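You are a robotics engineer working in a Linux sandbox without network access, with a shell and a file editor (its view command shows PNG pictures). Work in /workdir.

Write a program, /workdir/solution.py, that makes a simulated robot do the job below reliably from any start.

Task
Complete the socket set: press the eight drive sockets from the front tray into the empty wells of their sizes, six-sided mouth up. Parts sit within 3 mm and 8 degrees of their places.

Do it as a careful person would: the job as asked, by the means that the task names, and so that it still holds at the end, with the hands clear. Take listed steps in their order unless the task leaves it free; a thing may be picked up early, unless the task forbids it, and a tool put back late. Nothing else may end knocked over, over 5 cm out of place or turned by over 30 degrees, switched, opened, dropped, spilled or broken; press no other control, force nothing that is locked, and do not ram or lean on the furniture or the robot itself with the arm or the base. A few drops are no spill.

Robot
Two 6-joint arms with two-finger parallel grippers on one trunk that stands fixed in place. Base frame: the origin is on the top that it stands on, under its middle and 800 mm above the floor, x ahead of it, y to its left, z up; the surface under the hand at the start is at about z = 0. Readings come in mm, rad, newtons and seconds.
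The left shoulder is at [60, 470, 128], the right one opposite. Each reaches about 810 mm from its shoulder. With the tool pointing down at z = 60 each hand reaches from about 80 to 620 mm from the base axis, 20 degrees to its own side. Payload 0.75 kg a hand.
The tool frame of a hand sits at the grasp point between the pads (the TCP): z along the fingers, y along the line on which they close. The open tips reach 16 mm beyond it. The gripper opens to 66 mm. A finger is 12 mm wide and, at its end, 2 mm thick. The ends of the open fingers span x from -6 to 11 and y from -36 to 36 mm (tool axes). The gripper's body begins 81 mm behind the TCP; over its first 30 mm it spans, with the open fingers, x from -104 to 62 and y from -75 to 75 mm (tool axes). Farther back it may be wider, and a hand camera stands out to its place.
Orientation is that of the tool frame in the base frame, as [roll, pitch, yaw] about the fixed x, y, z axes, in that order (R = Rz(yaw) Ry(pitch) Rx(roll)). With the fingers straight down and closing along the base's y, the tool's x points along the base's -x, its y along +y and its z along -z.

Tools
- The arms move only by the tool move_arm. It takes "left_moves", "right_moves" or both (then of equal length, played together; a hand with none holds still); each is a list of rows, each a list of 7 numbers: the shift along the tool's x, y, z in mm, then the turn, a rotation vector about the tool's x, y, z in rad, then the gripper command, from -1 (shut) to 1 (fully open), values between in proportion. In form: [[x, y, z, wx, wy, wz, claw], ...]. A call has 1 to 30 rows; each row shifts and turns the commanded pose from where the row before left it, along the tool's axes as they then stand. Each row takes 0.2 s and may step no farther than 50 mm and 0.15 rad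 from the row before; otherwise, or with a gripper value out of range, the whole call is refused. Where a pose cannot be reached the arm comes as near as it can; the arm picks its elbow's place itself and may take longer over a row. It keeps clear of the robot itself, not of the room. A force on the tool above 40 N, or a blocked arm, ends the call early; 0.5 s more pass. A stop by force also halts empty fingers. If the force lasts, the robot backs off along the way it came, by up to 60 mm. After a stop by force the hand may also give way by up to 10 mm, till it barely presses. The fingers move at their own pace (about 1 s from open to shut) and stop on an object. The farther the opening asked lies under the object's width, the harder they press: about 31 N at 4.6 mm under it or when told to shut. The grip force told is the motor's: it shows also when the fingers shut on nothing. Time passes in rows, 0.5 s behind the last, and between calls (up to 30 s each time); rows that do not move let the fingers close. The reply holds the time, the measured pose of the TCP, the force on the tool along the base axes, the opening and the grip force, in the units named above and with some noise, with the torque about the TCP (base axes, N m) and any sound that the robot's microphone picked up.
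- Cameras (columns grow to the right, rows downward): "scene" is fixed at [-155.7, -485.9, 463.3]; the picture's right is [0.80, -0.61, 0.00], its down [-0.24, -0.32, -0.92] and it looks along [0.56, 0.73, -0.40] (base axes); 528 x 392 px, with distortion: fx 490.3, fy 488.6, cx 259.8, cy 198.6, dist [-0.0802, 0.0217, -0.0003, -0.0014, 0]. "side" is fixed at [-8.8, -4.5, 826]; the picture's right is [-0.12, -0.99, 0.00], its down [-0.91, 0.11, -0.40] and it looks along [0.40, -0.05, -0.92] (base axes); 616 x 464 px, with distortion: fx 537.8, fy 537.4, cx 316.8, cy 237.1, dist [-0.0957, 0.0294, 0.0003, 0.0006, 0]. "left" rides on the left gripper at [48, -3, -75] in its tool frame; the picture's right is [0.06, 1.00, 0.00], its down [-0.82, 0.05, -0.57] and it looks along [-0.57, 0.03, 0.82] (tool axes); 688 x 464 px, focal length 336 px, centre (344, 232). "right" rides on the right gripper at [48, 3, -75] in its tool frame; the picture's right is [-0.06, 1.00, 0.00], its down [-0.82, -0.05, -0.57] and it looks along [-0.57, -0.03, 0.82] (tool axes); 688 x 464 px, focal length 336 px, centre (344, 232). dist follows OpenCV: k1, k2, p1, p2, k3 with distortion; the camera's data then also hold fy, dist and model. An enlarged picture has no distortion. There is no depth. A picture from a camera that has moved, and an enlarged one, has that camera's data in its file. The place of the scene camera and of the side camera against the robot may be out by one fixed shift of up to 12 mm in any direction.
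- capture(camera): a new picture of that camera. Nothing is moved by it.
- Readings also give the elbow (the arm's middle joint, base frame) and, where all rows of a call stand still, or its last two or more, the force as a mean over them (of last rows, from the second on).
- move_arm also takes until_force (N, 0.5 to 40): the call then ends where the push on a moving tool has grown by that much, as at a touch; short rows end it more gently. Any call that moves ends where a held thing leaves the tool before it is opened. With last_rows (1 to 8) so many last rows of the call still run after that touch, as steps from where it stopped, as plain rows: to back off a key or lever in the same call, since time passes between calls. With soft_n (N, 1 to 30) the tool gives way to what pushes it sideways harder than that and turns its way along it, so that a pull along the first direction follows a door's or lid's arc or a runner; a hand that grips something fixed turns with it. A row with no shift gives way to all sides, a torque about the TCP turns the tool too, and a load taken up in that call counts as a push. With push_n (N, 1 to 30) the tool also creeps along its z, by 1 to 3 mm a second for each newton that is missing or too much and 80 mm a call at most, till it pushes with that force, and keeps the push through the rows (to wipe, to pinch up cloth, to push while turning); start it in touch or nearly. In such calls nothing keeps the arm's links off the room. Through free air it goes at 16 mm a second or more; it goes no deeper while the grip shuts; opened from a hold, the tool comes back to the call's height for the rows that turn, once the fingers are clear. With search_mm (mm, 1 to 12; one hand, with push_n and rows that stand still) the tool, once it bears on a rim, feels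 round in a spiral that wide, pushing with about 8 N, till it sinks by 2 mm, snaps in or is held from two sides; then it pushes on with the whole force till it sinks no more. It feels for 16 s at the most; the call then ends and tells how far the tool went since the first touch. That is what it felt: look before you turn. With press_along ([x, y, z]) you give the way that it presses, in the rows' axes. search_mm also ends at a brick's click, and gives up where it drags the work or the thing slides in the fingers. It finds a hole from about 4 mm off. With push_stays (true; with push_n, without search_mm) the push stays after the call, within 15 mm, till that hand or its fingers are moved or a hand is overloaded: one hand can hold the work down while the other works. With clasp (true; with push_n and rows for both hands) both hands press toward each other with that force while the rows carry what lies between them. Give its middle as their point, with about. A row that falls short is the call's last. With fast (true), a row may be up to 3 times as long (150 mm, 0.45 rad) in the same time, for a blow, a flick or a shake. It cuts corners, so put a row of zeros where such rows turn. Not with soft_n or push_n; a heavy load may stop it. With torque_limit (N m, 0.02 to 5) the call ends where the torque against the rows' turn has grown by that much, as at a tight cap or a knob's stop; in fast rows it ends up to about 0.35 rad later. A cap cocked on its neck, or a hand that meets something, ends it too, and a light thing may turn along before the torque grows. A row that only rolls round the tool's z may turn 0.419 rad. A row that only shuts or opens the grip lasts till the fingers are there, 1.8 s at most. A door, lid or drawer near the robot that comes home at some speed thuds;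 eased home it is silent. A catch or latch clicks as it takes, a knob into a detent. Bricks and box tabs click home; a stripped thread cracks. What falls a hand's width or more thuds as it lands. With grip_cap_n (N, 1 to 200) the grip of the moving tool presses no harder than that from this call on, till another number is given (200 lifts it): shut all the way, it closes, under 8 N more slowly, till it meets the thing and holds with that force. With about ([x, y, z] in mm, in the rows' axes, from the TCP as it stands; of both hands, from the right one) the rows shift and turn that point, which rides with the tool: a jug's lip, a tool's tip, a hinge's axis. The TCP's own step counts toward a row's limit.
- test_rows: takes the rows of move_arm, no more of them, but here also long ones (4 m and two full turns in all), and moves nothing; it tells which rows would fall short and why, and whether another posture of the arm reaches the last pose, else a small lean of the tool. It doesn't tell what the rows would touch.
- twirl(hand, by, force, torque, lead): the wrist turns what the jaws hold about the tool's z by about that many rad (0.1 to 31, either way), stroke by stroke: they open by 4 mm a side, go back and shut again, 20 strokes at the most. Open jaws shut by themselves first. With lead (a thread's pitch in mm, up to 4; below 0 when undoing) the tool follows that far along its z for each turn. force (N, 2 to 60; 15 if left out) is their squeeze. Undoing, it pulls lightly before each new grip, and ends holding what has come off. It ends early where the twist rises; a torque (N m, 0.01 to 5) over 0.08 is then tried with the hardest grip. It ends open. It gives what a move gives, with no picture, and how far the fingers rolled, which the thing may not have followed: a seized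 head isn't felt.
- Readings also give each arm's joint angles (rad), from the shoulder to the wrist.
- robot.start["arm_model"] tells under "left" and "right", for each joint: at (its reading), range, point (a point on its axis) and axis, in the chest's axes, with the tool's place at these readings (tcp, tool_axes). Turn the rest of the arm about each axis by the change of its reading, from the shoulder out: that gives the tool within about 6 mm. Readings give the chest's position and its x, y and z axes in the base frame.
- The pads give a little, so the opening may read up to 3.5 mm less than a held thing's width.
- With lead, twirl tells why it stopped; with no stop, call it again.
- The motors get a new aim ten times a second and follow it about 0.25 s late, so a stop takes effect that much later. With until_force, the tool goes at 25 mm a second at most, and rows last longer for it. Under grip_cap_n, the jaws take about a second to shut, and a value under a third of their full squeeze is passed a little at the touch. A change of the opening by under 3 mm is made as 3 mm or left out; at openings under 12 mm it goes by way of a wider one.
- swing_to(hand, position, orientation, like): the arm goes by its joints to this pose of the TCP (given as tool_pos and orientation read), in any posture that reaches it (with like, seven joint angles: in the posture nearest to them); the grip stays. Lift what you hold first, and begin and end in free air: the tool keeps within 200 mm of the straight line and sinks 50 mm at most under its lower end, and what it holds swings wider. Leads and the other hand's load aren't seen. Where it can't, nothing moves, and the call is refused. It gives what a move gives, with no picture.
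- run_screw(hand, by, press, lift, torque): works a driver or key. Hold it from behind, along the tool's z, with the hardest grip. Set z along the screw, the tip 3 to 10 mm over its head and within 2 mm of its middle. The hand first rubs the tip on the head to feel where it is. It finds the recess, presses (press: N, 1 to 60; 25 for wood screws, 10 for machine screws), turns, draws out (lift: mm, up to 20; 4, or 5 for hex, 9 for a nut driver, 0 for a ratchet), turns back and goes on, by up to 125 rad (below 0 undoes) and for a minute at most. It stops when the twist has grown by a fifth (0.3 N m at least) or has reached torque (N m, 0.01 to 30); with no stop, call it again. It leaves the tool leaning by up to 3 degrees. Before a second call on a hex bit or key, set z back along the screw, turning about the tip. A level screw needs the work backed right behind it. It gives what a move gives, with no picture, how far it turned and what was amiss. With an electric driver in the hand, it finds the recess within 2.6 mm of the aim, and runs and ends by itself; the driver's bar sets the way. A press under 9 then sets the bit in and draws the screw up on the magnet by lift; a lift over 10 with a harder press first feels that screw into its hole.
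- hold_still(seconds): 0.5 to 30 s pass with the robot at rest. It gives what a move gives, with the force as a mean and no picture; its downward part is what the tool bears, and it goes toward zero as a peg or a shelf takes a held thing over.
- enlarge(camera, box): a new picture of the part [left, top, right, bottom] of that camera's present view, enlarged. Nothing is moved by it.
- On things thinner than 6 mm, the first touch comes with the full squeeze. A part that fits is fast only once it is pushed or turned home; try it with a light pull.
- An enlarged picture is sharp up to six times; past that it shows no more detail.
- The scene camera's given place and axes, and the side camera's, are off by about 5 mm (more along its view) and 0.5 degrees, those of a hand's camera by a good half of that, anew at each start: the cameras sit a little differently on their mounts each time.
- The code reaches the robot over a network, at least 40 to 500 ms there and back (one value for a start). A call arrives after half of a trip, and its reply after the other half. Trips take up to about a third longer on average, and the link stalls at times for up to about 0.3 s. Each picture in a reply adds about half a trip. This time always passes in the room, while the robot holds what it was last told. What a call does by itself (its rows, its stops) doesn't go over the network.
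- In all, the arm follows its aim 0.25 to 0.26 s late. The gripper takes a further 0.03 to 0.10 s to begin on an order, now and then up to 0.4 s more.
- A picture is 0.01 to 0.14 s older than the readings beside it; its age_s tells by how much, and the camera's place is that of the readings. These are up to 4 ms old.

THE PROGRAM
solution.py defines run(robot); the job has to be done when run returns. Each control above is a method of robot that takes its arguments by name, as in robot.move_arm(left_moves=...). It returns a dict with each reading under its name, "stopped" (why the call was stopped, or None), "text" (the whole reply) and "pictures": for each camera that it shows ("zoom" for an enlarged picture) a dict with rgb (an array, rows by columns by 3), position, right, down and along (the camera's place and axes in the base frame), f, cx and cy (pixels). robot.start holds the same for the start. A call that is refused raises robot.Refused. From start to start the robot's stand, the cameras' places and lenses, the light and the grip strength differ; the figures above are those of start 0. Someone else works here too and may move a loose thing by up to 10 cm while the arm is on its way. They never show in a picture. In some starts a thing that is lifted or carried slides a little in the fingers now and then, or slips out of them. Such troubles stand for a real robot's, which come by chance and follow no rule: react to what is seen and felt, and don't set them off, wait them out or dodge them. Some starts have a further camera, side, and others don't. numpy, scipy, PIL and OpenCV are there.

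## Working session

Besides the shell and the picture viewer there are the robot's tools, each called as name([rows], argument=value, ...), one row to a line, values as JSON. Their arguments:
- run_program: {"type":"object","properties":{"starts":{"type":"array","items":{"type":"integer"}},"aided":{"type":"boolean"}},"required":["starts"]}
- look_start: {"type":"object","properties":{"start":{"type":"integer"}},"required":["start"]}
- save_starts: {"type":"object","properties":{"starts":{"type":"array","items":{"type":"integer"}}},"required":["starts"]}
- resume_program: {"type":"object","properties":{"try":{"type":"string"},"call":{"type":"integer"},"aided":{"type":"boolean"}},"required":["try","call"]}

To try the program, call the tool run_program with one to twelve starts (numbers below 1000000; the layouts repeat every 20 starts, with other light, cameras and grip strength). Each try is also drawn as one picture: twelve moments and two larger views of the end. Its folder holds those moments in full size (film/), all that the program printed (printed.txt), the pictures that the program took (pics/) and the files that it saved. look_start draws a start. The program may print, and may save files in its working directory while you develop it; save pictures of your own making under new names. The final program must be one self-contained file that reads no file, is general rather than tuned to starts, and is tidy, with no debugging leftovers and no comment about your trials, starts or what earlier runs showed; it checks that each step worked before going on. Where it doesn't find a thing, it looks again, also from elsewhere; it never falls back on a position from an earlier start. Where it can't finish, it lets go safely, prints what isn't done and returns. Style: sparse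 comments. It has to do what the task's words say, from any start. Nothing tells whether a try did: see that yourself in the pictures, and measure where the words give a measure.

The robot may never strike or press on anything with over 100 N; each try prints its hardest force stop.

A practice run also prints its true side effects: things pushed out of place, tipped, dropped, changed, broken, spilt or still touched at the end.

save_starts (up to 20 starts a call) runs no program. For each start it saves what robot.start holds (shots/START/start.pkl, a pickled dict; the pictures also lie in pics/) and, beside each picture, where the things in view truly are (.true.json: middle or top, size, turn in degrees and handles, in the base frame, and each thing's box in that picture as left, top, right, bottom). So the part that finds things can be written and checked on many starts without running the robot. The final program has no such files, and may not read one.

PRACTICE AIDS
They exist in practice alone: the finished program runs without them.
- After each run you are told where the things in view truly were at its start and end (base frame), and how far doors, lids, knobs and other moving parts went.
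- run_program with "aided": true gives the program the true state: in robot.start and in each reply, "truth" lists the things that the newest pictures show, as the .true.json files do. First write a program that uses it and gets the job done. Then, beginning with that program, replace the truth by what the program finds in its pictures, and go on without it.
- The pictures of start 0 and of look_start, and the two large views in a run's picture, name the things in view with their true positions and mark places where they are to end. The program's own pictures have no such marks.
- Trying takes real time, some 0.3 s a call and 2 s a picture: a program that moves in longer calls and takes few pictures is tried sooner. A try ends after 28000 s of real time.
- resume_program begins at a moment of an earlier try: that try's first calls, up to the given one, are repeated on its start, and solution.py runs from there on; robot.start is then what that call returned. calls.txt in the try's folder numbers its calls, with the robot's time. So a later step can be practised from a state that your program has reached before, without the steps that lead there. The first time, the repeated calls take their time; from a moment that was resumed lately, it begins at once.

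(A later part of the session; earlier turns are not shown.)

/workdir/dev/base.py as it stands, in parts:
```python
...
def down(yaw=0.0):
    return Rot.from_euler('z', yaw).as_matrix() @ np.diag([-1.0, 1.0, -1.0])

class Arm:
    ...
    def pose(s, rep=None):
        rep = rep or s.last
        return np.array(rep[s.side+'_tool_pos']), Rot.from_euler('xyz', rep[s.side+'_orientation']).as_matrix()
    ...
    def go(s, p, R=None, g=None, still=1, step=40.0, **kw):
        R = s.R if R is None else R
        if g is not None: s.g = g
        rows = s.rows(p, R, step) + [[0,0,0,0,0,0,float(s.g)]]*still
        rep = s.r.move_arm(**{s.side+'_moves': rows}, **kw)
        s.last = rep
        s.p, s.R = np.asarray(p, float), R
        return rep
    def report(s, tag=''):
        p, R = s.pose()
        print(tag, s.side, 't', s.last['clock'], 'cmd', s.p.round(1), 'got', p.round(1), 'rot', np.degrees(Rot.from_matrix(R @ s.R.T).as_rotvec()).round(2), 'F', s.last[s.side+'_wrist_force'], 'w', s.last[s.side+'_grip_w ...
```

View /workdir/v/a.png

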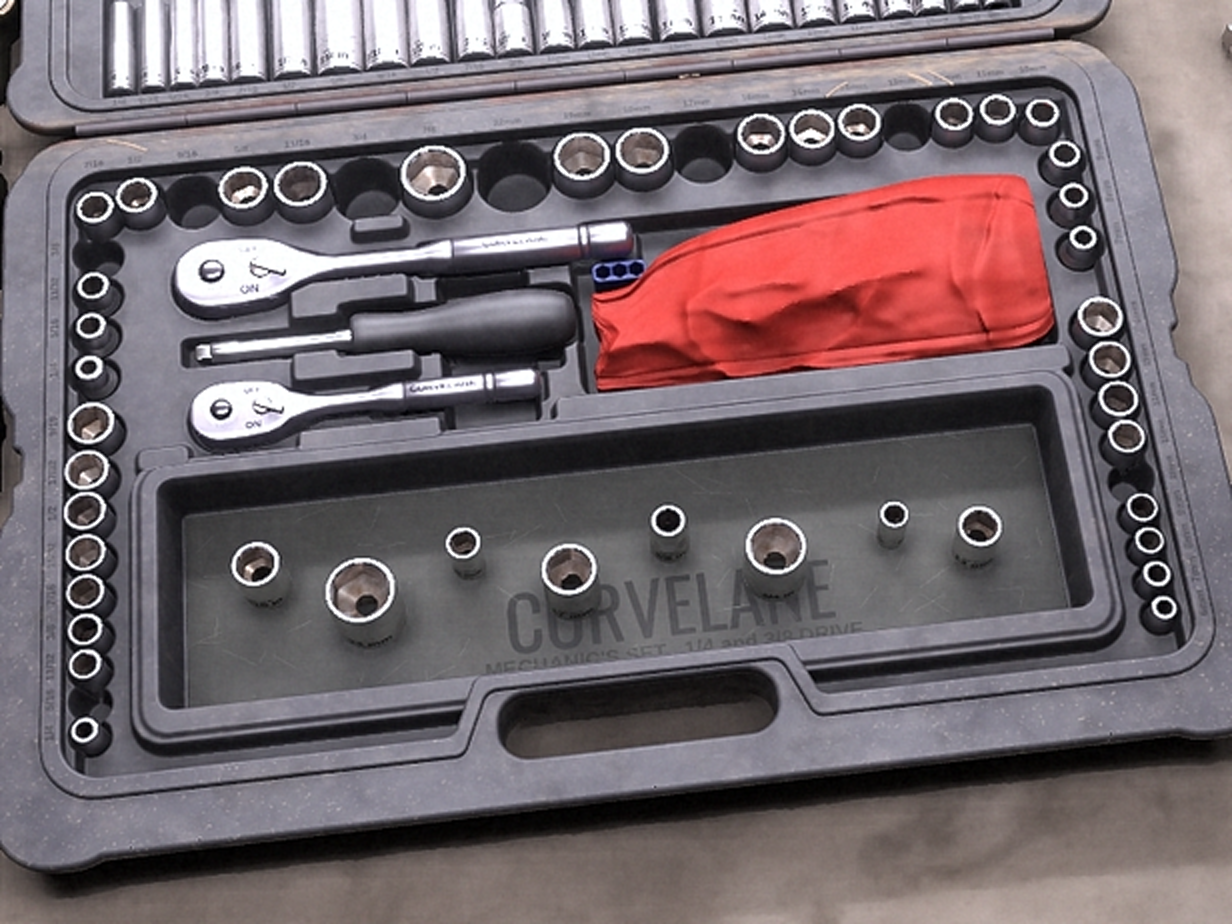

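View /workdir/v/b.jpg

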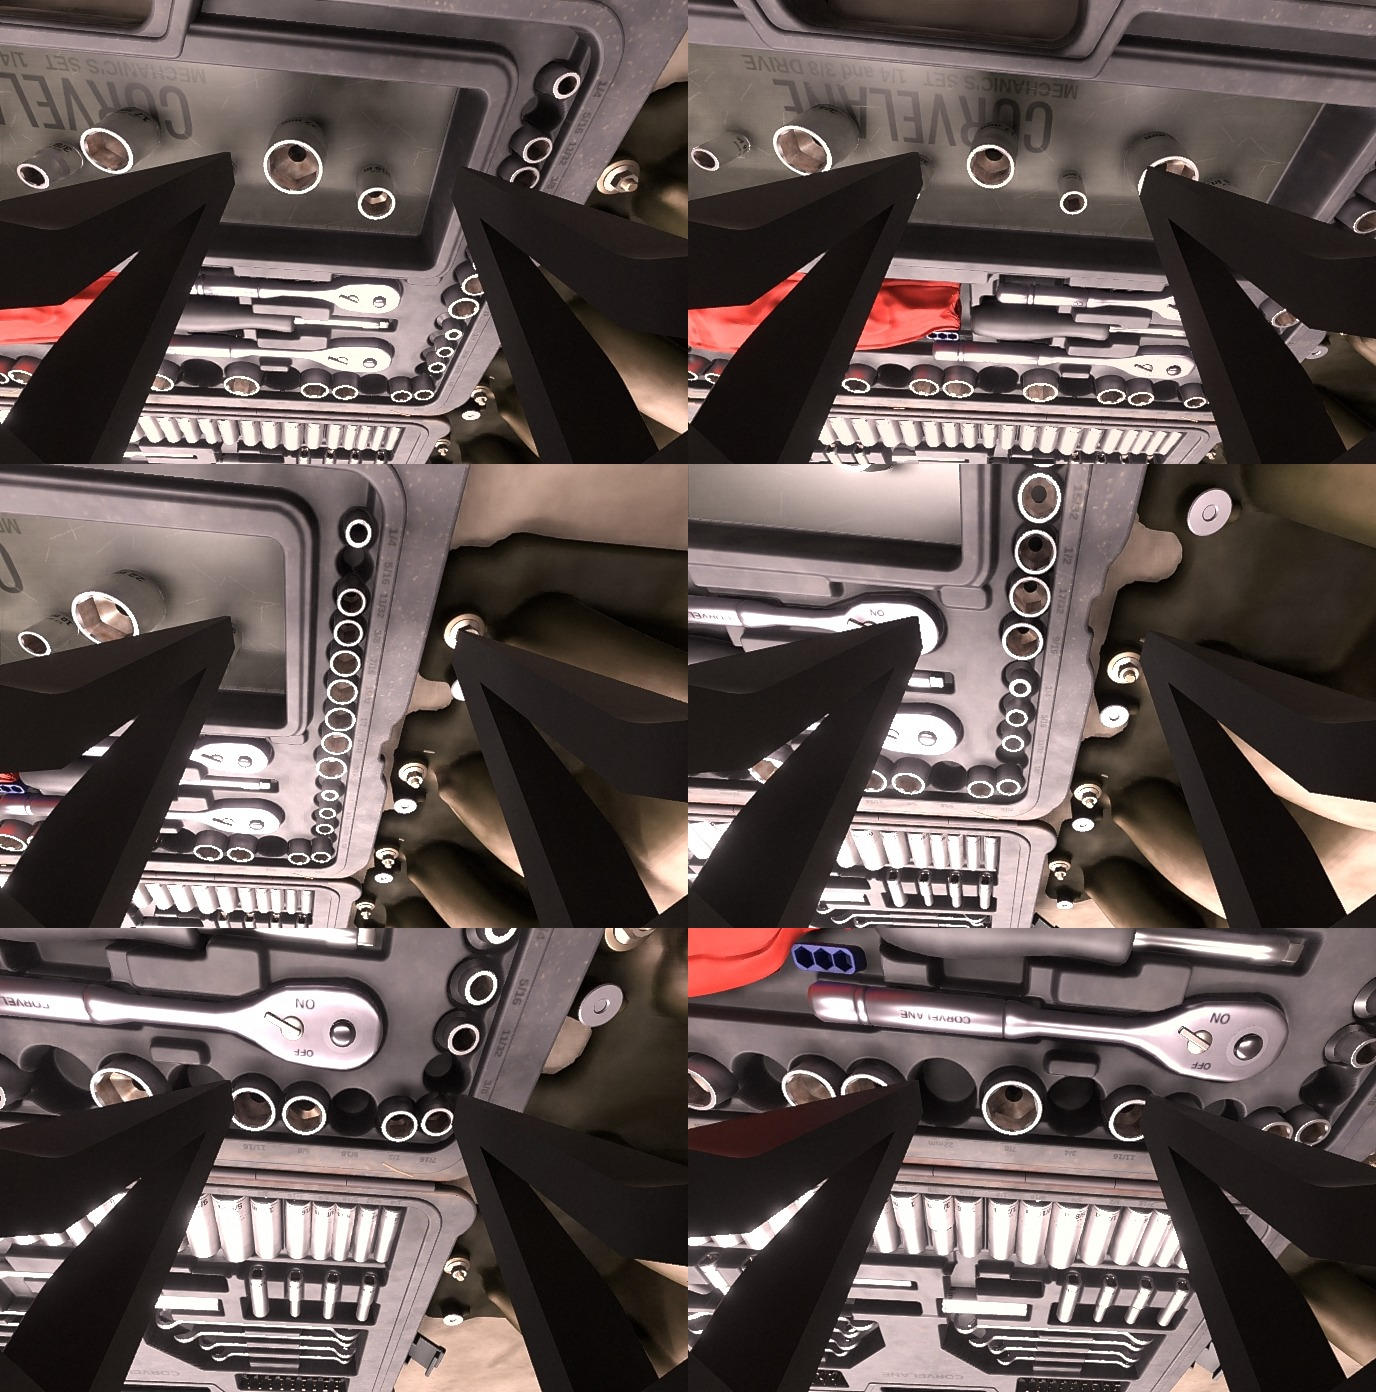

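```bash
cd /workdir; cat dev/base.py > solution.py; cat >> solution.py <<'EOF'

def run(robot):
    L = Arm(robot,'left')
    log = []; steps=[]
    def snap(a, tag, box=None):
        rep = robot.capture(camera=a.side) if box is None else robot.enlarge(camera=a.side, box=box)
        log.append((tag, a.side if box is None else 'zoom', rep))
    L.go([440,170,100], down()); L.report()
    def rec(tag):
        r=L.last; steps.append((tag,L.p.copy(),L.R.copy(),{k:v for k,v in r.items() if k not in('pictures','truth')}))
    rec('start')
    for ax in range(3):
        for d in [1]*8+[-1]*14+[1]*6:
            p=L.p.copy(); p[ax]+=d
            L.go(p, still=0); rec(ax)
    for i in range(3):
        L.last=robot.hold_still(seconds=3); rec('hold')
    L.go([490,190,75], down()); L.report()
    snap(L,'a'); snap(L,'b',[230,60,460,215])
    L.go([490,190,75], g=-1, still=6); L.report()
    snap(L,'c')
    L.go([270,220,80], down(), g=1,still=5); L.report()
    snap(L,'d'); snap(L,'e',[258,60,430,176])
    L.go([490,100,90], down(-np.pi/2)); L.report()
    snap(L,'f'); snap(L,'g',[230,60,460,215])
    print(robot.test_rows(left_moves=[[-100,0,0,0,0,0,1]])['text'])
    pickle.dump((log,steps), open('log.pkl','wb'))
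EOF
```

```text
(no output)
```

run_program(starts=[0], aided=true)

```text
start 0: the program ran to its end; ended at 94 s after 100 calls; force stops 0; side effects: none; picture: runs/004_start0/film.png
truly, at the start (base frame, mm): three-eighths drive socket middle [311.0, 108.0, 23.0], turned -90.0 degrees; three-eighths drive socket middle [310.0, -64.0, 23.0], turned -90.0 degrees; three-eighths drive socket middle [310.0, 22.0, 23.0], turned 83.0 degrees; three-eighths drive socket middle [329.0, 151.0, 21.0], turned 83.0 degrees; three-eighths drive socket middle [310.0, -150.0, 21.0], turned 78.0 degrees; three-eighths drive socket middle [328.0, -21.0, 21.0], turned 87.0 degrees; quarter drive socket middle [329.0, 65.0, 20.0], turned 80.0 degrees; quarter drive socket middle [320.0, -116.0, 20.0], turned -9.0 degrees; small ratchet reversing lever middle [401.0, 144.0, 36.0], turned to -24.0 degrees (shut -24.0, open 24.0); small ratchet release button middle [402.0, 163.0, 36.0], slid to -0.0 (shut 0.0, open 2.0); small ratchet middle [402.0, 102.0, 30.0], turned -90.0 degrees; quarter drive socket middle [342.0, -218.0, 26.0], turned 153.0 degrees; quarter drive socket middle [309.0, -218.0, 26.0], turned -12.0 degrees; quarter drive socket middle [294.0, -218.0, 26.0], turned 159.0 degrees; quarter drive socket middle [360.0, -218.0, 26.0], turned 87.0 degrees; quarter drive socket middle [324.0, 220.0, 26.0], turned 90.0 degrees
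truly, at the end (base frame, mm): three-eighths drive socket middle [311.0, 108.0, 23.0], turned -90.0 degrees; three-eighths drive socket middle [310.0, -64.0, 23.0], turned -90.0 degrees; three-eighths drive socket middle [310.0, 22.0, 23.0], turned 83.0 degrees; three-eighths drive socket middle [329.0, 151.0, 21.0], turned 83.0 degrees; three-eighths drive socket middle [310.0, -150.0, 21.0], turned 78.0 degrees; three-eighths drive socket middle [328.0, -21.0, 21.0], turned 87.0 degrees; quarter drive socket middle [329.0, 65.0, 20.0], turned 80.0 degrees; quarter drive socket middle [320.0, -116.0, 20.0], turned -9.0 degrees; large ratchet middle [470.0, 81.0, 28.0], turned -90.0 degrees; large ratchet reversing lever middle [469.0, 142.0, 36.0], turned to -24.0 degrees (shut -24.0, open 24.0); three-eighths drive socket middle [510.0, 125.0, 23.0], turned -61.0 degrees; three-eighths drive socket middle [508.0, 65.0, 23.0], turned 46.0 degrees; three-eighths drive socket middle [510.0, 151.0, 25.0], turned -99.0 degrees; spinner handle middle [435.0, 93.0, 24.0], turned -102.0 degrees; small ratchet middle [402.0, 102.0, 30.0], turned -90.0 degrees; small ratchet reversing lever middle [401.0, 144.0, 36.0], turned to -24.0 degrees (shut -24.0, open 24.0)
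truly, parts that move: small ratchet reversing lever turns from -24 (shut) to 24 (open) degrees: -24 at the start, -24 to -24 on the way, -24 at the end; small ratchet release button slides from 0 (shut) to 2 (open) mm: -0 at the start, -0 to -0 on the way, -0 at the end; large ratchet release button slides from 0 (shut) to 2 (open) mm: -0 at the start, -0 to -0 on the way, -0 at the end; large ratchet reversing lever turns from -24 (shut) to 24 (open) degrees: -24 at the start, -24 to -24 on the way, -24 at the end
 left t 1.9 cmd [440. 170. 100.] got [439.4 166.3 103.7] rot [-0.38  0.17  0.03] F [-0.3, -0.5, 0.8] w 66.0 0.0 None
 left t 83.5 cmd [490. 190.  75.] got [488.  191.4  73.8] rot [-0.32  0.57  0.32] F [-7.4, 4.0, -0.6] w 66.0 0.0 None
 left t 86.7 cmd [490. 190.  75.] got [489.1 191.5  73.6] rot [-0.21  0.46  0.21] F [-4.2, 2.7, -0.7] w 0.0 23.4 None
 left t 89.7 cmd [270. 220.  80.] got [269.1 219.6  80.1] rot [-0.21  0.29 -0.03] F [2.9, -4.4, -0.3] w 65.5 0.0 None
 left t 93.3 cmd [490. 100.  90.] got [486.6  99.6  90.8] rot [0.11 0.49 0.13] F [-9.2, 7.6, -1.5] w 65.5 0.2 None
left hand would fall short: row 1 (row 1: the arm is stretched; short by 76.0 mm and 0.0 rad; no clear posture reaches the last pose from here; it does with the tool turned by [-0.367, -0.367, 0.0] rad about the base axes)
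```

```bash
cd /workdir; python3 -c "
import pickle,cv2,numpy as np
np.set_printoptions(linewidth=200,suppress=True)
log,steps=pickle.load(open('runs/004_start0/log.pkl','rb'))
for t,p,R,r in steps[::2]+steps[-3:]:
    print(t,r['clock'],p,r['left_tool_pos'],r['left_wrist_force'],r['left_joint angles'])
ims=[r['pictures'][c]['rgb'] for t,c,r in log]
g=lambda im:(255*(im/255.)**0.6).astype(np.uint8)
cv2.imwrite('v/b.jpg',g(np.vstack([np.hstack([ims[1],ims[2]]),np.hstack([ims[4],ims[6]])]))[:,:,::-1],[1,92])
"
```

```text
start 1.9 [440. 170. 100.] [439.4, 166.3, 103.7] [-0.3, -0.5, 0.8] [0.672, 0.483, 0.0, 1.297, 0.009, 1.36, 0.67]
0 3.6 [442. 170. 100.] [440.1, 166.7, 103.3] [-2.0, 1.1, 0.0] [0.67, 0.483, 0.0, 1.297, 0.009, 1.358, 0.668]
0 5.3 [444. 170. 100.] [441.0, 167.5, 102.4] [-3.6, 3.1, -0.5] [0.667, 0.487, 0.0, 1.297, 0.009, 1.358, 0.665]
0 7.0 [446. 170. 100.] [442.7, 169.0, 100.1] [-6.6, 5.1, 0.0] [0.661, 0.494, 0.0, 1.293, 0.009, 1.36, 0.66]
0 8.6 [448. 170. 100.] [444.2, 169.3, 100.5] [-5.6, 4.7, -0.9] [0.66, 0.497, 0.0, 1.286, 0.009, 1.363, 0.658]
0 10.3 [446. 170. 100.] [444.6, 169.2, 100.6] [-2.3, 1.8, 0.3] [0.66, 0.497, 0.0, 1.285, 0.009, 1.361, 0.656]
0 11.9 [444. 170. 100.] [445.3, 168.9, 100.6] [2.2, -2.9, 1.0] [0.66, 0.497, 0.0, 1.285, 0.009, 1.358, 0.656]
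0 13.6 [442. 170. 100.] [444.5, 169.1, 99.0] [3.8, -3.3, 1.9] [0.66, 0.497, 0.0, 1.29, 0.009, 1.356, 0.656]
0 15.2 [440. 170. 100.] [442.2, 170.2, 95.1] [6.0, -3.9, -0.9] [0.661, 0.497, 0.0, 1.304, 0.009, 1.349, 0.658]
0 16.9 [438. 170. 100.] [440.3, 170.5, 93.3] [6.7, -4.3, 0.3] [0.663, 0.496, 0.0, 1.314, 0.009, 1.346, 0.661]
0 18.6 [436. 170. 100.] [438.2, 170.4, 92.8] [6.0, -4.7, -0.2] [0.667, 0.49, 0.0, 1.323, 0.01, 1.34, 0.663]
0 20.3 [434. 170. 100.] [436.8, 170.3, 93.7] [6.4, -5.0, 0.7] [0.668, 0.485, 0.0, 1.328, 0.01, 1.34, 0.667]
0 21.9 [436. 170. 100.] [436.5, 170.0, 94.0] [2.8, -2.7, -0.3] [0.668, 0.485, 0.0, 1.328, 0.01, 1.34, 0.667]
0 23.5 [438. 170. 100.] [436.2, 170.5, 94.1] [-1.6, 1.6, -2.4] [0.668, 0.485, 0.0, 1.328, 0.01, 1.344, 0.667]
0 25.2 [440. 170. 100.] [437.0, 169.5, 96.1] [-4.4, 1.8, -1.4] [0.668, 0.485, 0.0, 1.319, 0.01, 1.347, 0.667]
1 26.8 [440. 172. 100.] [438.4, 170.4, 96.5] [0.9, -1.0, -0.9] [0.667, 0.485, 0.0, 1.319, 0.01, 1.346, 0.665]
1 28.5 [440. 174. 100.] [438.9, 170.9, 96.4] [2.3, -1.1, 0.3] [0.663, 0.485, 0.0, 1.319, 0.01, 1.346, 0.661]
1 30.1 [440. 176. 100.] [439.7, 173.3, 94.6] [6.0, -4.0, 0.4] [0.66, 0.485, 0.0, 1.326, 0.01, 1.34, 0.656]
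1 31.8 [440. 178. 100.] [439.4, 174.6, 93.9] [5.6, -5.2, -0.5] [0.658, 0.483, 0.0, 1.332, 0.01, 1.339, 0.654]
1 33.4 [440. 176. 100.] [439.3, 174.8, 94.1] [2.4, -1.0, -1.2] [0.658, 0.482, 0.0, 1.332, 0.01, 1.34, 0.654]
1 35.1 [440. 174. 100.] [438.7, 175.3, 94.5] [-1.1, 0.7, -1.4] [0.658, 0.482, 0.0, 1.332, 0.01, 1.344, 0.654]
1 36.7 [440. 172. 100.] [438.9, 175.1, 94.9] [-3.4, 2.5, -1.3] [0.658, 0.482, 0.0, 1.33, 0.01, 1.344, 0.654]
1 38.4 [440. 170. 100.] [439.1, 172.6, 97.1] [-4.0, 3.4, -1.4] [0.661, 0.482, 0.0, 1.323, 0.01, 1.347, 0.658]
1 40.0 [440. 168. 100.] [439.1, 170.9, 99.3] [-5.1, 4.0, -1.0] [0.663, 0.482, 0.0, 1.314, 0.01, 1.353, 0.661]
1 41.7 [440. 166. 100.] [439.1, 169.3, 100.3] [-6.3, 4.4, -1.5] [0.667, 0.482, 0.0, 1.311, 0.01, 1.353, 0.665]
1 43.3 [440. 164. 100.] [438.5, 167.6, 100.0] [-4.8, 4.9, -0.7] [0.67, 0.485, 0.0, 1.306, 0.01, 1.356, 0.668]
1 45.0 [440. 166. 100.] [439.3, 167.2, 100.4] [-0.3, 0.6, 0.6] [0.67, 0.487, 0.0, 1.304, 0.01, 1.353, 0.668]
1 46.6 [440. 168. 100.] [439.4, 167.2, 100.3] [-1.7, 0.4, 0.2] [0.67, 0.487, 0.0, 1.304, 0.01, 1.353, 0.668]
1 48.3 [440. 170. 100.] [440.2, 167.8, 99.9] [0.6, -3.0, 0.6] [0.667, 0.487, 0.0, 1.306, 0.01, 1.351, 0.665]
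2 49.9 [440. 170. 102.] [439.8, 168.3, 99.8] [1.5, -1.1, 0.5] [0.667, 0.487, 0.0, 1.306, 0.01, 1.354, 0.665]
2 51.6 [440. 170. 104.] [439.3, 168.7, 99.9] [2.6, -1.6, -1.2] [0.667, 0.487, 0.0, 1.306, 0.01, 1.356, 0.665]
2 53.2 [440. 170. 106.] [438.2, 169.3, 100.1] [-2.0, 1.1, -0.5] [0.667, 0.487, 0.0, 1.306, 0.01, 1.363, 0.665]
2 54.9 [440. 170. 108.] [437.5, 170.2, 100.6] [-1.1, 1.6, -2.9] [0.667, 0.485, 0.0, 1.304, 0.01, 1.368, 0.665]
2 56.5 [440. 170. 106.] [438.0, 170.0, 100.7] [1.3, 0.3, -0.5] [0.667, 0.485, 0.0, 1.304, 0.01, 1.367, 0.665]
2 58.2 [440. 170. 104.] [438.9, 169.3, 100.9] [2.0, 0.2, -0.1] [0.667, 0.485, 0.0, 1.304, 0.01, 1.363, 0.665]
2 59.9 [440. 170. 102.] [439.7, 168.7, 100.6] [3.2, -2.3, 0.5] [0.667, 0.485, 0.0, 1.306, 0.01, 1.354, 0.665]
2 61.5 [440. 170. 100.] [440.3, 168.0, 100.5] [2.7, -2.5, 1.7] [0.667, 0.485, 0.0, 1.306, 0.01, 1.349, 0.665]
2 63.1 [440. 170.  98.] [440.0, 168.5, 99.1] [1.9, -0.7, 0.4] [0.667, 0.485, 0.0, 1.311, 0.01, 1.346, 0.665]
2 64.8 [440. 170.  96.] [440.5, 168.2, 98.0] [1.5, -2.8, 1.2] [0.667, 0.485, 0.0, 1.314, 0.01, 1.339, 0.665]
2 66.4 [440. 170.  94.] [440.6, 167.9, 97.3] [0.8, -2.0, 2.4] [0.667, 0.485, 0.0, 1.318, 0.01, 1.333, 0.665]
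2 68.1 [440. 170.  96.] [440.4, 168.1, 97.0] [0.9, -1.6, 1.0] [0.667, 0.485, 0.0, 1.318, 0.01, 1.333, 0.665]
2 69.7 [440. 170.  98.] [439.5, 168.9, 96.7] [1.0, -0.9, -0.3] [0.667, 0.485, 0.0, 1.318, 0.01, 1.34, 0.665]
2 71.4 [440. 170. 100.] [439.1, 169.3, 96.7] [1.3, -0.8, -0.5] [0.667, 0.485, 0.0, 1.318, 0.01, 1.342, 0.665]
hold 78.6 [440. 170. 100.] [438.9, 169.4, 96.9] [1.2, -0.5, -0.2] [0.667, 0.485, 0.0, 1.319, 0.01, 1.342, 0.665]
hold 75.0 [440. 170. 100.] [439.0, 169.4, 96.9] [1.1, -1.2, -0.2] [0.667, 0.485, 0.0, 1.318, 0.01, 1.342, 0.665]
hold 78.6 [440. 170. 100.] [438.9, 169.4, 96.9] [1.2, -0.5, -0.2] [0.667, 0.485, 0.0, 1.319, 0.01, 1.342, 0.665]
hold 82.2 [440. 170. 100.] [438.9, 169.5, 97.0] [0.0, -0.4, -0.7] [0.667, 0.483, 0.0, 1.319, 0.01, 1.342, 0.665]
```

View /workdir/v/b.jpg

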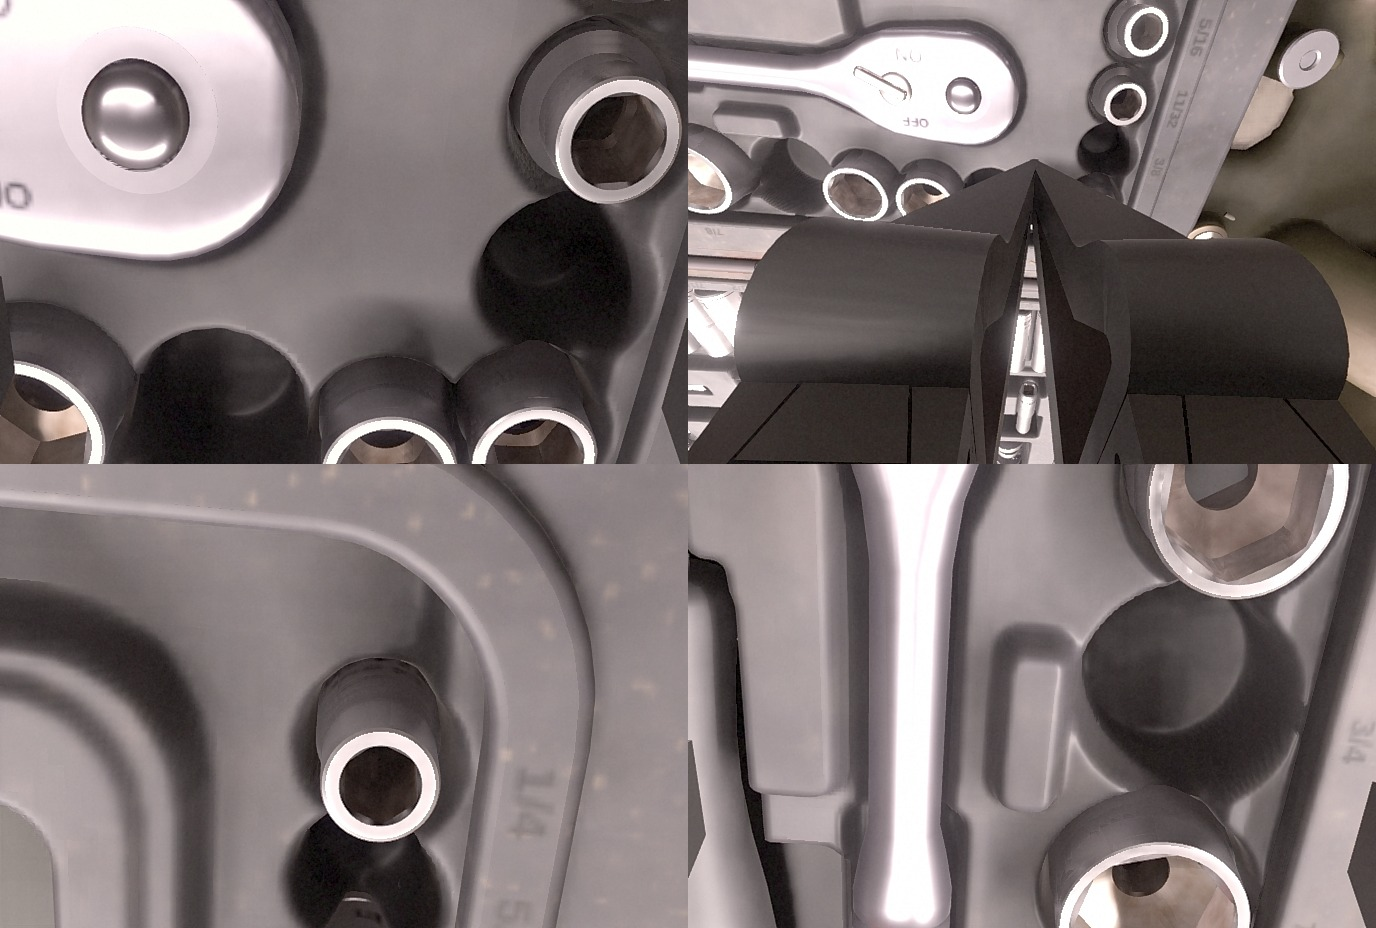

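```bash
cd /workdir; python3 -c "
import pickle, numpy as np, cv2
ims=[]
for s in range(20):
    st=pickle.load(open(f'shots/{s}/start.pkl','rb'))
    p=st['pictures']['right']; im=p['rgb']
    print(s,im.shape,p['f'],p['cx'],p['cy'],p.get('dist'),st['pictures']['left']['rgb'].shape,st['pictures']['left']['f'], end=' | ')
    h,w=im.shape[:2]
    im=im[:int(h*0.66),int(w*0.27):int(w*0.75)]
    im=cv2.resize(im,(330,300),interpolation=cv2.INTER_AREA).copy()
    cv2.putText(im,str(s),(5,25),0,1,(255,255,0),2)
    ims.append(im)
    from scipy.spatial.transform import Rotation as Rot
    R=Rot.from_euler('xyz',st['right_orientation']).as_matrix()
    print((R.T@(p['position']-st['right_tool_pos'])).round(1),(R.T@p['along']).round(3))
M=np.vstack([np.hstack(ims[i*5:i*5+5]) for i in range(4)])
cv2.imwrite(f'v/a.jpg',M[:,:,::-1],[1,90])
"
```

```text
0 (464, 688, 3) 336.1 344.0 232.0 None (464, 688, 3) 336.1 | [ 48.4   1.8 -75.5] [-0.574 -0.034  0.818]
1 (464, 688, 3) 336.1 344.0 232.0 None (464, 688, 3) 336.1 | [ 47.    2.2 -75.7] [-0.574 -0.034  0.818]
2 (464, 688, 3) 336.1 344.0 232.0 None (464, 688, 3) 336.1 | [ 48.1   1.5 -75.4] [-0.574 -0.034  0.818]
3 (464, 688, 3) 336.1 344.0 232.0 None (464, 688, 3) 336.1 | [ 48.6   2.8 -75.4] [-0.574 -0.034  0.818]
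4 (464, 688, 3) 336.1 344.0 232.0 None (464, 688, 3) 336.1 | [ 47.1   2.2 -75.6] [-0.574 -0.036  0.818]
5 (464, 688, 3) 336.1 344.0 232.0 None (464, 688, 3) 336.1 | [ 48.    1.7 -75.6] [-0.573 -0.033  0.819]
6 (464, 688, 3) 336.1 344.0 232.0 None (464, 688, 3) 336.1 | [ 46.6   2.5 -75.6] [-0.574 -0.034  0.818]
7 (464, 688, 3) 336.1 344.0 232.0 None (464, 688, 3) 336.1 | [ 46.3   2.6 -75.6] [-0.573 -0.034  0.819]
8 (464, 688, 3) 336.1 344.0 232.0 None (464, 688, 3) 336.1 | [ 46.4   3.3 -75.7] [-0.574 -0.032  0.818]
9 (464, 688, 3) 336.1 344.0 232.0 None (464, 688, 3) 336.1 | [ 48.9   2.2 -75.6] [-0.574 -0.034  0.818]
10 (464, 688, 3) 336.1 344.0 232.0 None (464, 688, 3) 336.1 | [ 47.5   2.  -75.6] [-0.574 -0.035  0.818]
11 (464, 688, 3) 336.1 344.0 232.0 None (464, 688, 3) 336.1 | [ 48.5   3.5 -75.6] [-0.574 -0.034  0.818]
12 (464, 688, 3) 336.1 344.0 232.0 None (464, 688, 3) 336.1 | [ 47.    2.  -75.6] [-0.574 -0.034  0.818]
13 (464, 688, 3) 336.1 344.0 232.0 None (464, 688, 3) 336.1 | [ 47.5   1.4 -75.6] [-0.574 -0.034  0.818]
14 (464, 688, 3) 336.1 344.0 232.0 None (464, 688, 3) 336.1 | [ 48.6   2.2 -75.7] [-0.574 -0.034  0.818]
15 (464, 688, 3) 336.1 344.0 232.0 None (464, 688, 3) 336.1 | [ 46.8   3.3 -75.6] [-0.574 -0.034  0.818]
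16 (464, 688, 3) 336.1 344.0 232.0 None (464, 688, 3) 336.1 | [ 47.    3.4 -75.5] [-0.575 -0.033  0.818]
17 (464, 688, 3) 336.1 344.0 232.0 None (464, 688, 3) 336.1 | [ 47.5   2.1 -75.6] [-0.574 -0.034  0.818]
18 (464, 688, 3) 336.1 344.0 232.0 None (464, 688, 3) 336.1 | [ 48.4   3.8 -75.6] [-0.574 -0.035  0.818]
19 (464, 688, 3) 336.1 344.0 232.0 None (464, 688, 3) 336.1 | [ 46.3   2.6 -75.6] [-0.572 -0.033  0.819]
```

View /workdir/v/a.jpg

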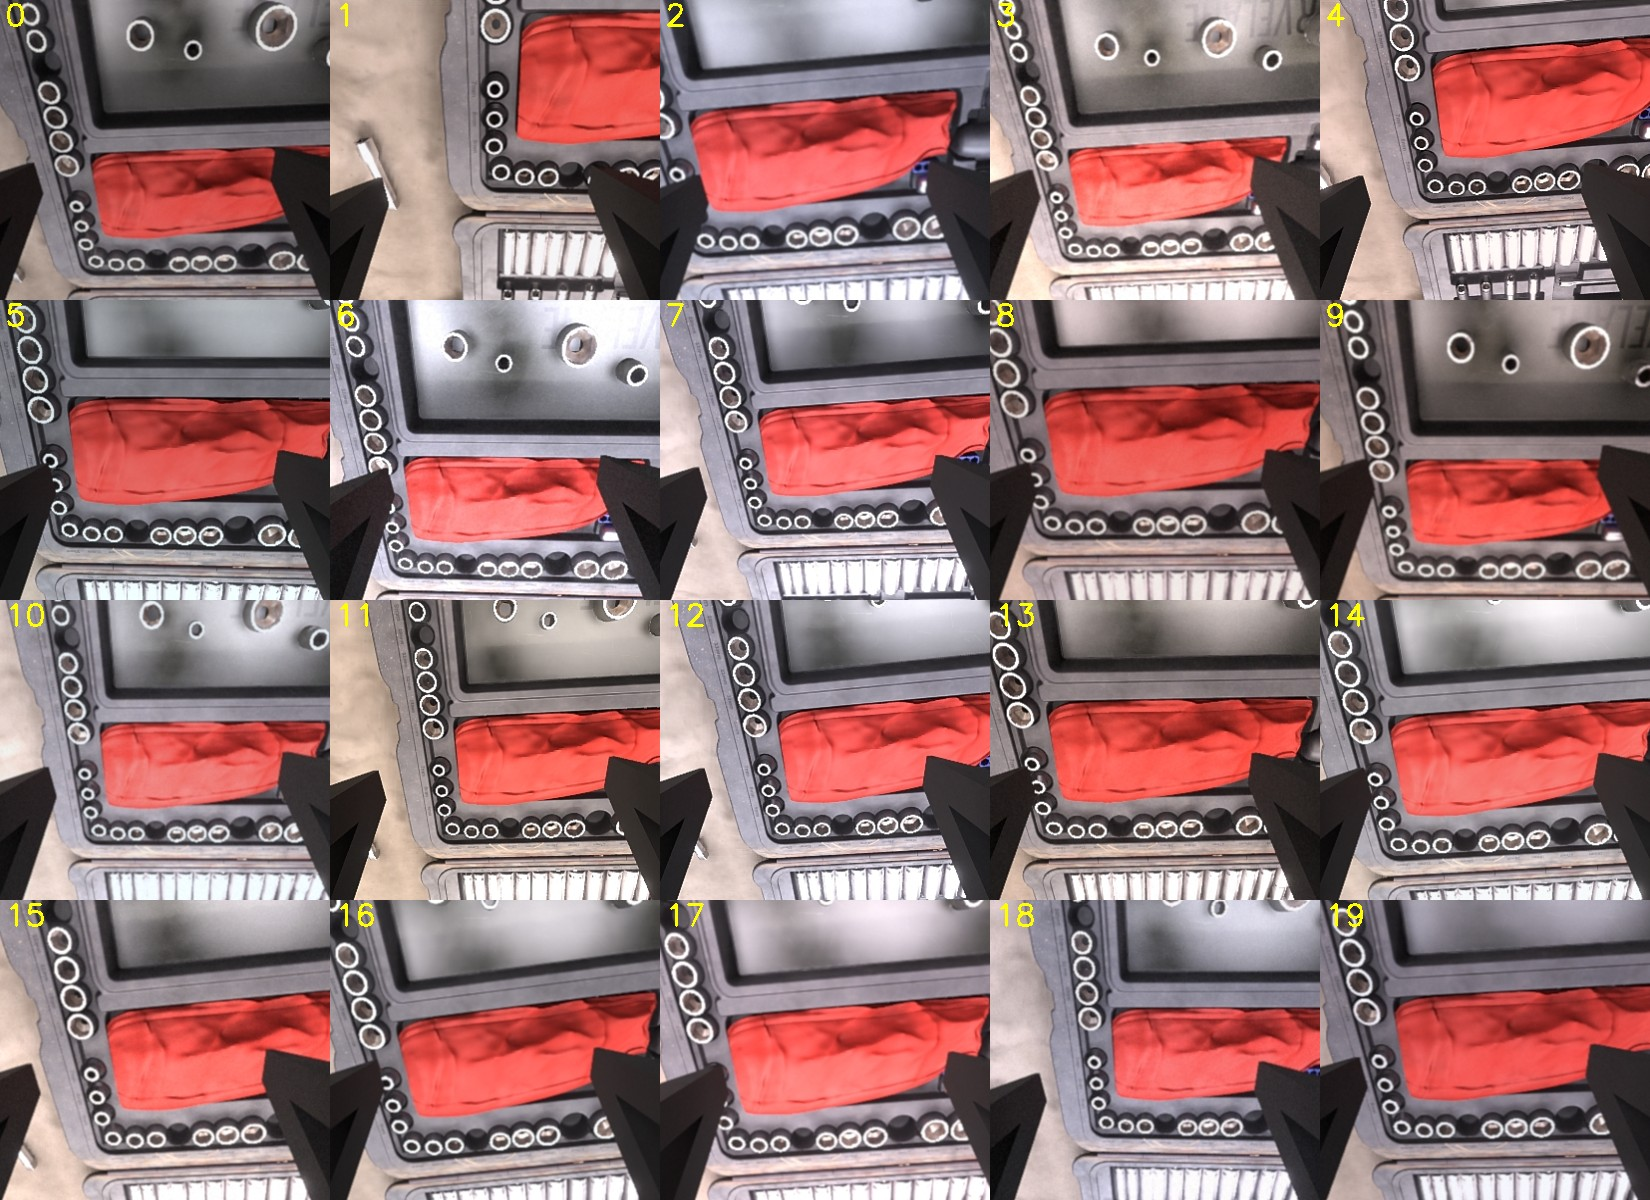

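```bash
cd /workdir; cat dev/base.py > solution.py; cat >> solution.py <<'EOF'

def tilt(ax, deg): return Rot.from_euler(ax, deg, degrees=True).as_matrix()
def run(robot):
    log = []
    A = {'left':Arm(robot,'left'), 'right':Arm(robot,'right')}
    A['right'].go([300,-330,220], down())
    for side, s in (('left',1),('right',-1)):
        a = A[side]
        poses = [((280,130,200),0,0,0),((380,130,190),0,0,0),((440,130,170),0,0,0),((440,60,150),0,0,0),((350,30,150),0,0,0),((270,30,150),0,0,0),((270,120,110),0,0,0),
                 ((250,210,130),0,0,0),((330,210,110),0,0,0),((420,210,110),0,0,0),((480,200,120),0,0,0),((480,130,110),-45,0,0),((480,130,110),-90,0,0),
                 ((480,50,110),-90,-20,0),((490,20,100),-45,-15,-15),((450,50,110),0,-15,0),((400,180,120),45,0,0),((470,150,120),90,0,0),((300,100,120),90,0,0),((300,100,120),0,0,15),((300,180,130),-40,10,0),((280,130,200),0,0,0)]
        for p, yaw, rx, ry in poses:
            rep = a.go([p[0],p[1]*s,p[2]], tilt('x',rx*s)@tilt('y',ry)@down(np.radians(yaw*s)), still=2)
            if np.linalg.norm(a.pose()[0]-a.p)>10: a.report(); print(rep['text'][-300:])
            rep = robot.capture(camera=side); log.append((side, a.p.copy(), a.R.copy(), rep))
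        a.go([300,330*s,220], down())
    pickle.dump((robot.start,log), open('log.pkl','wb'))
EOF
```

```text
(no output)
```

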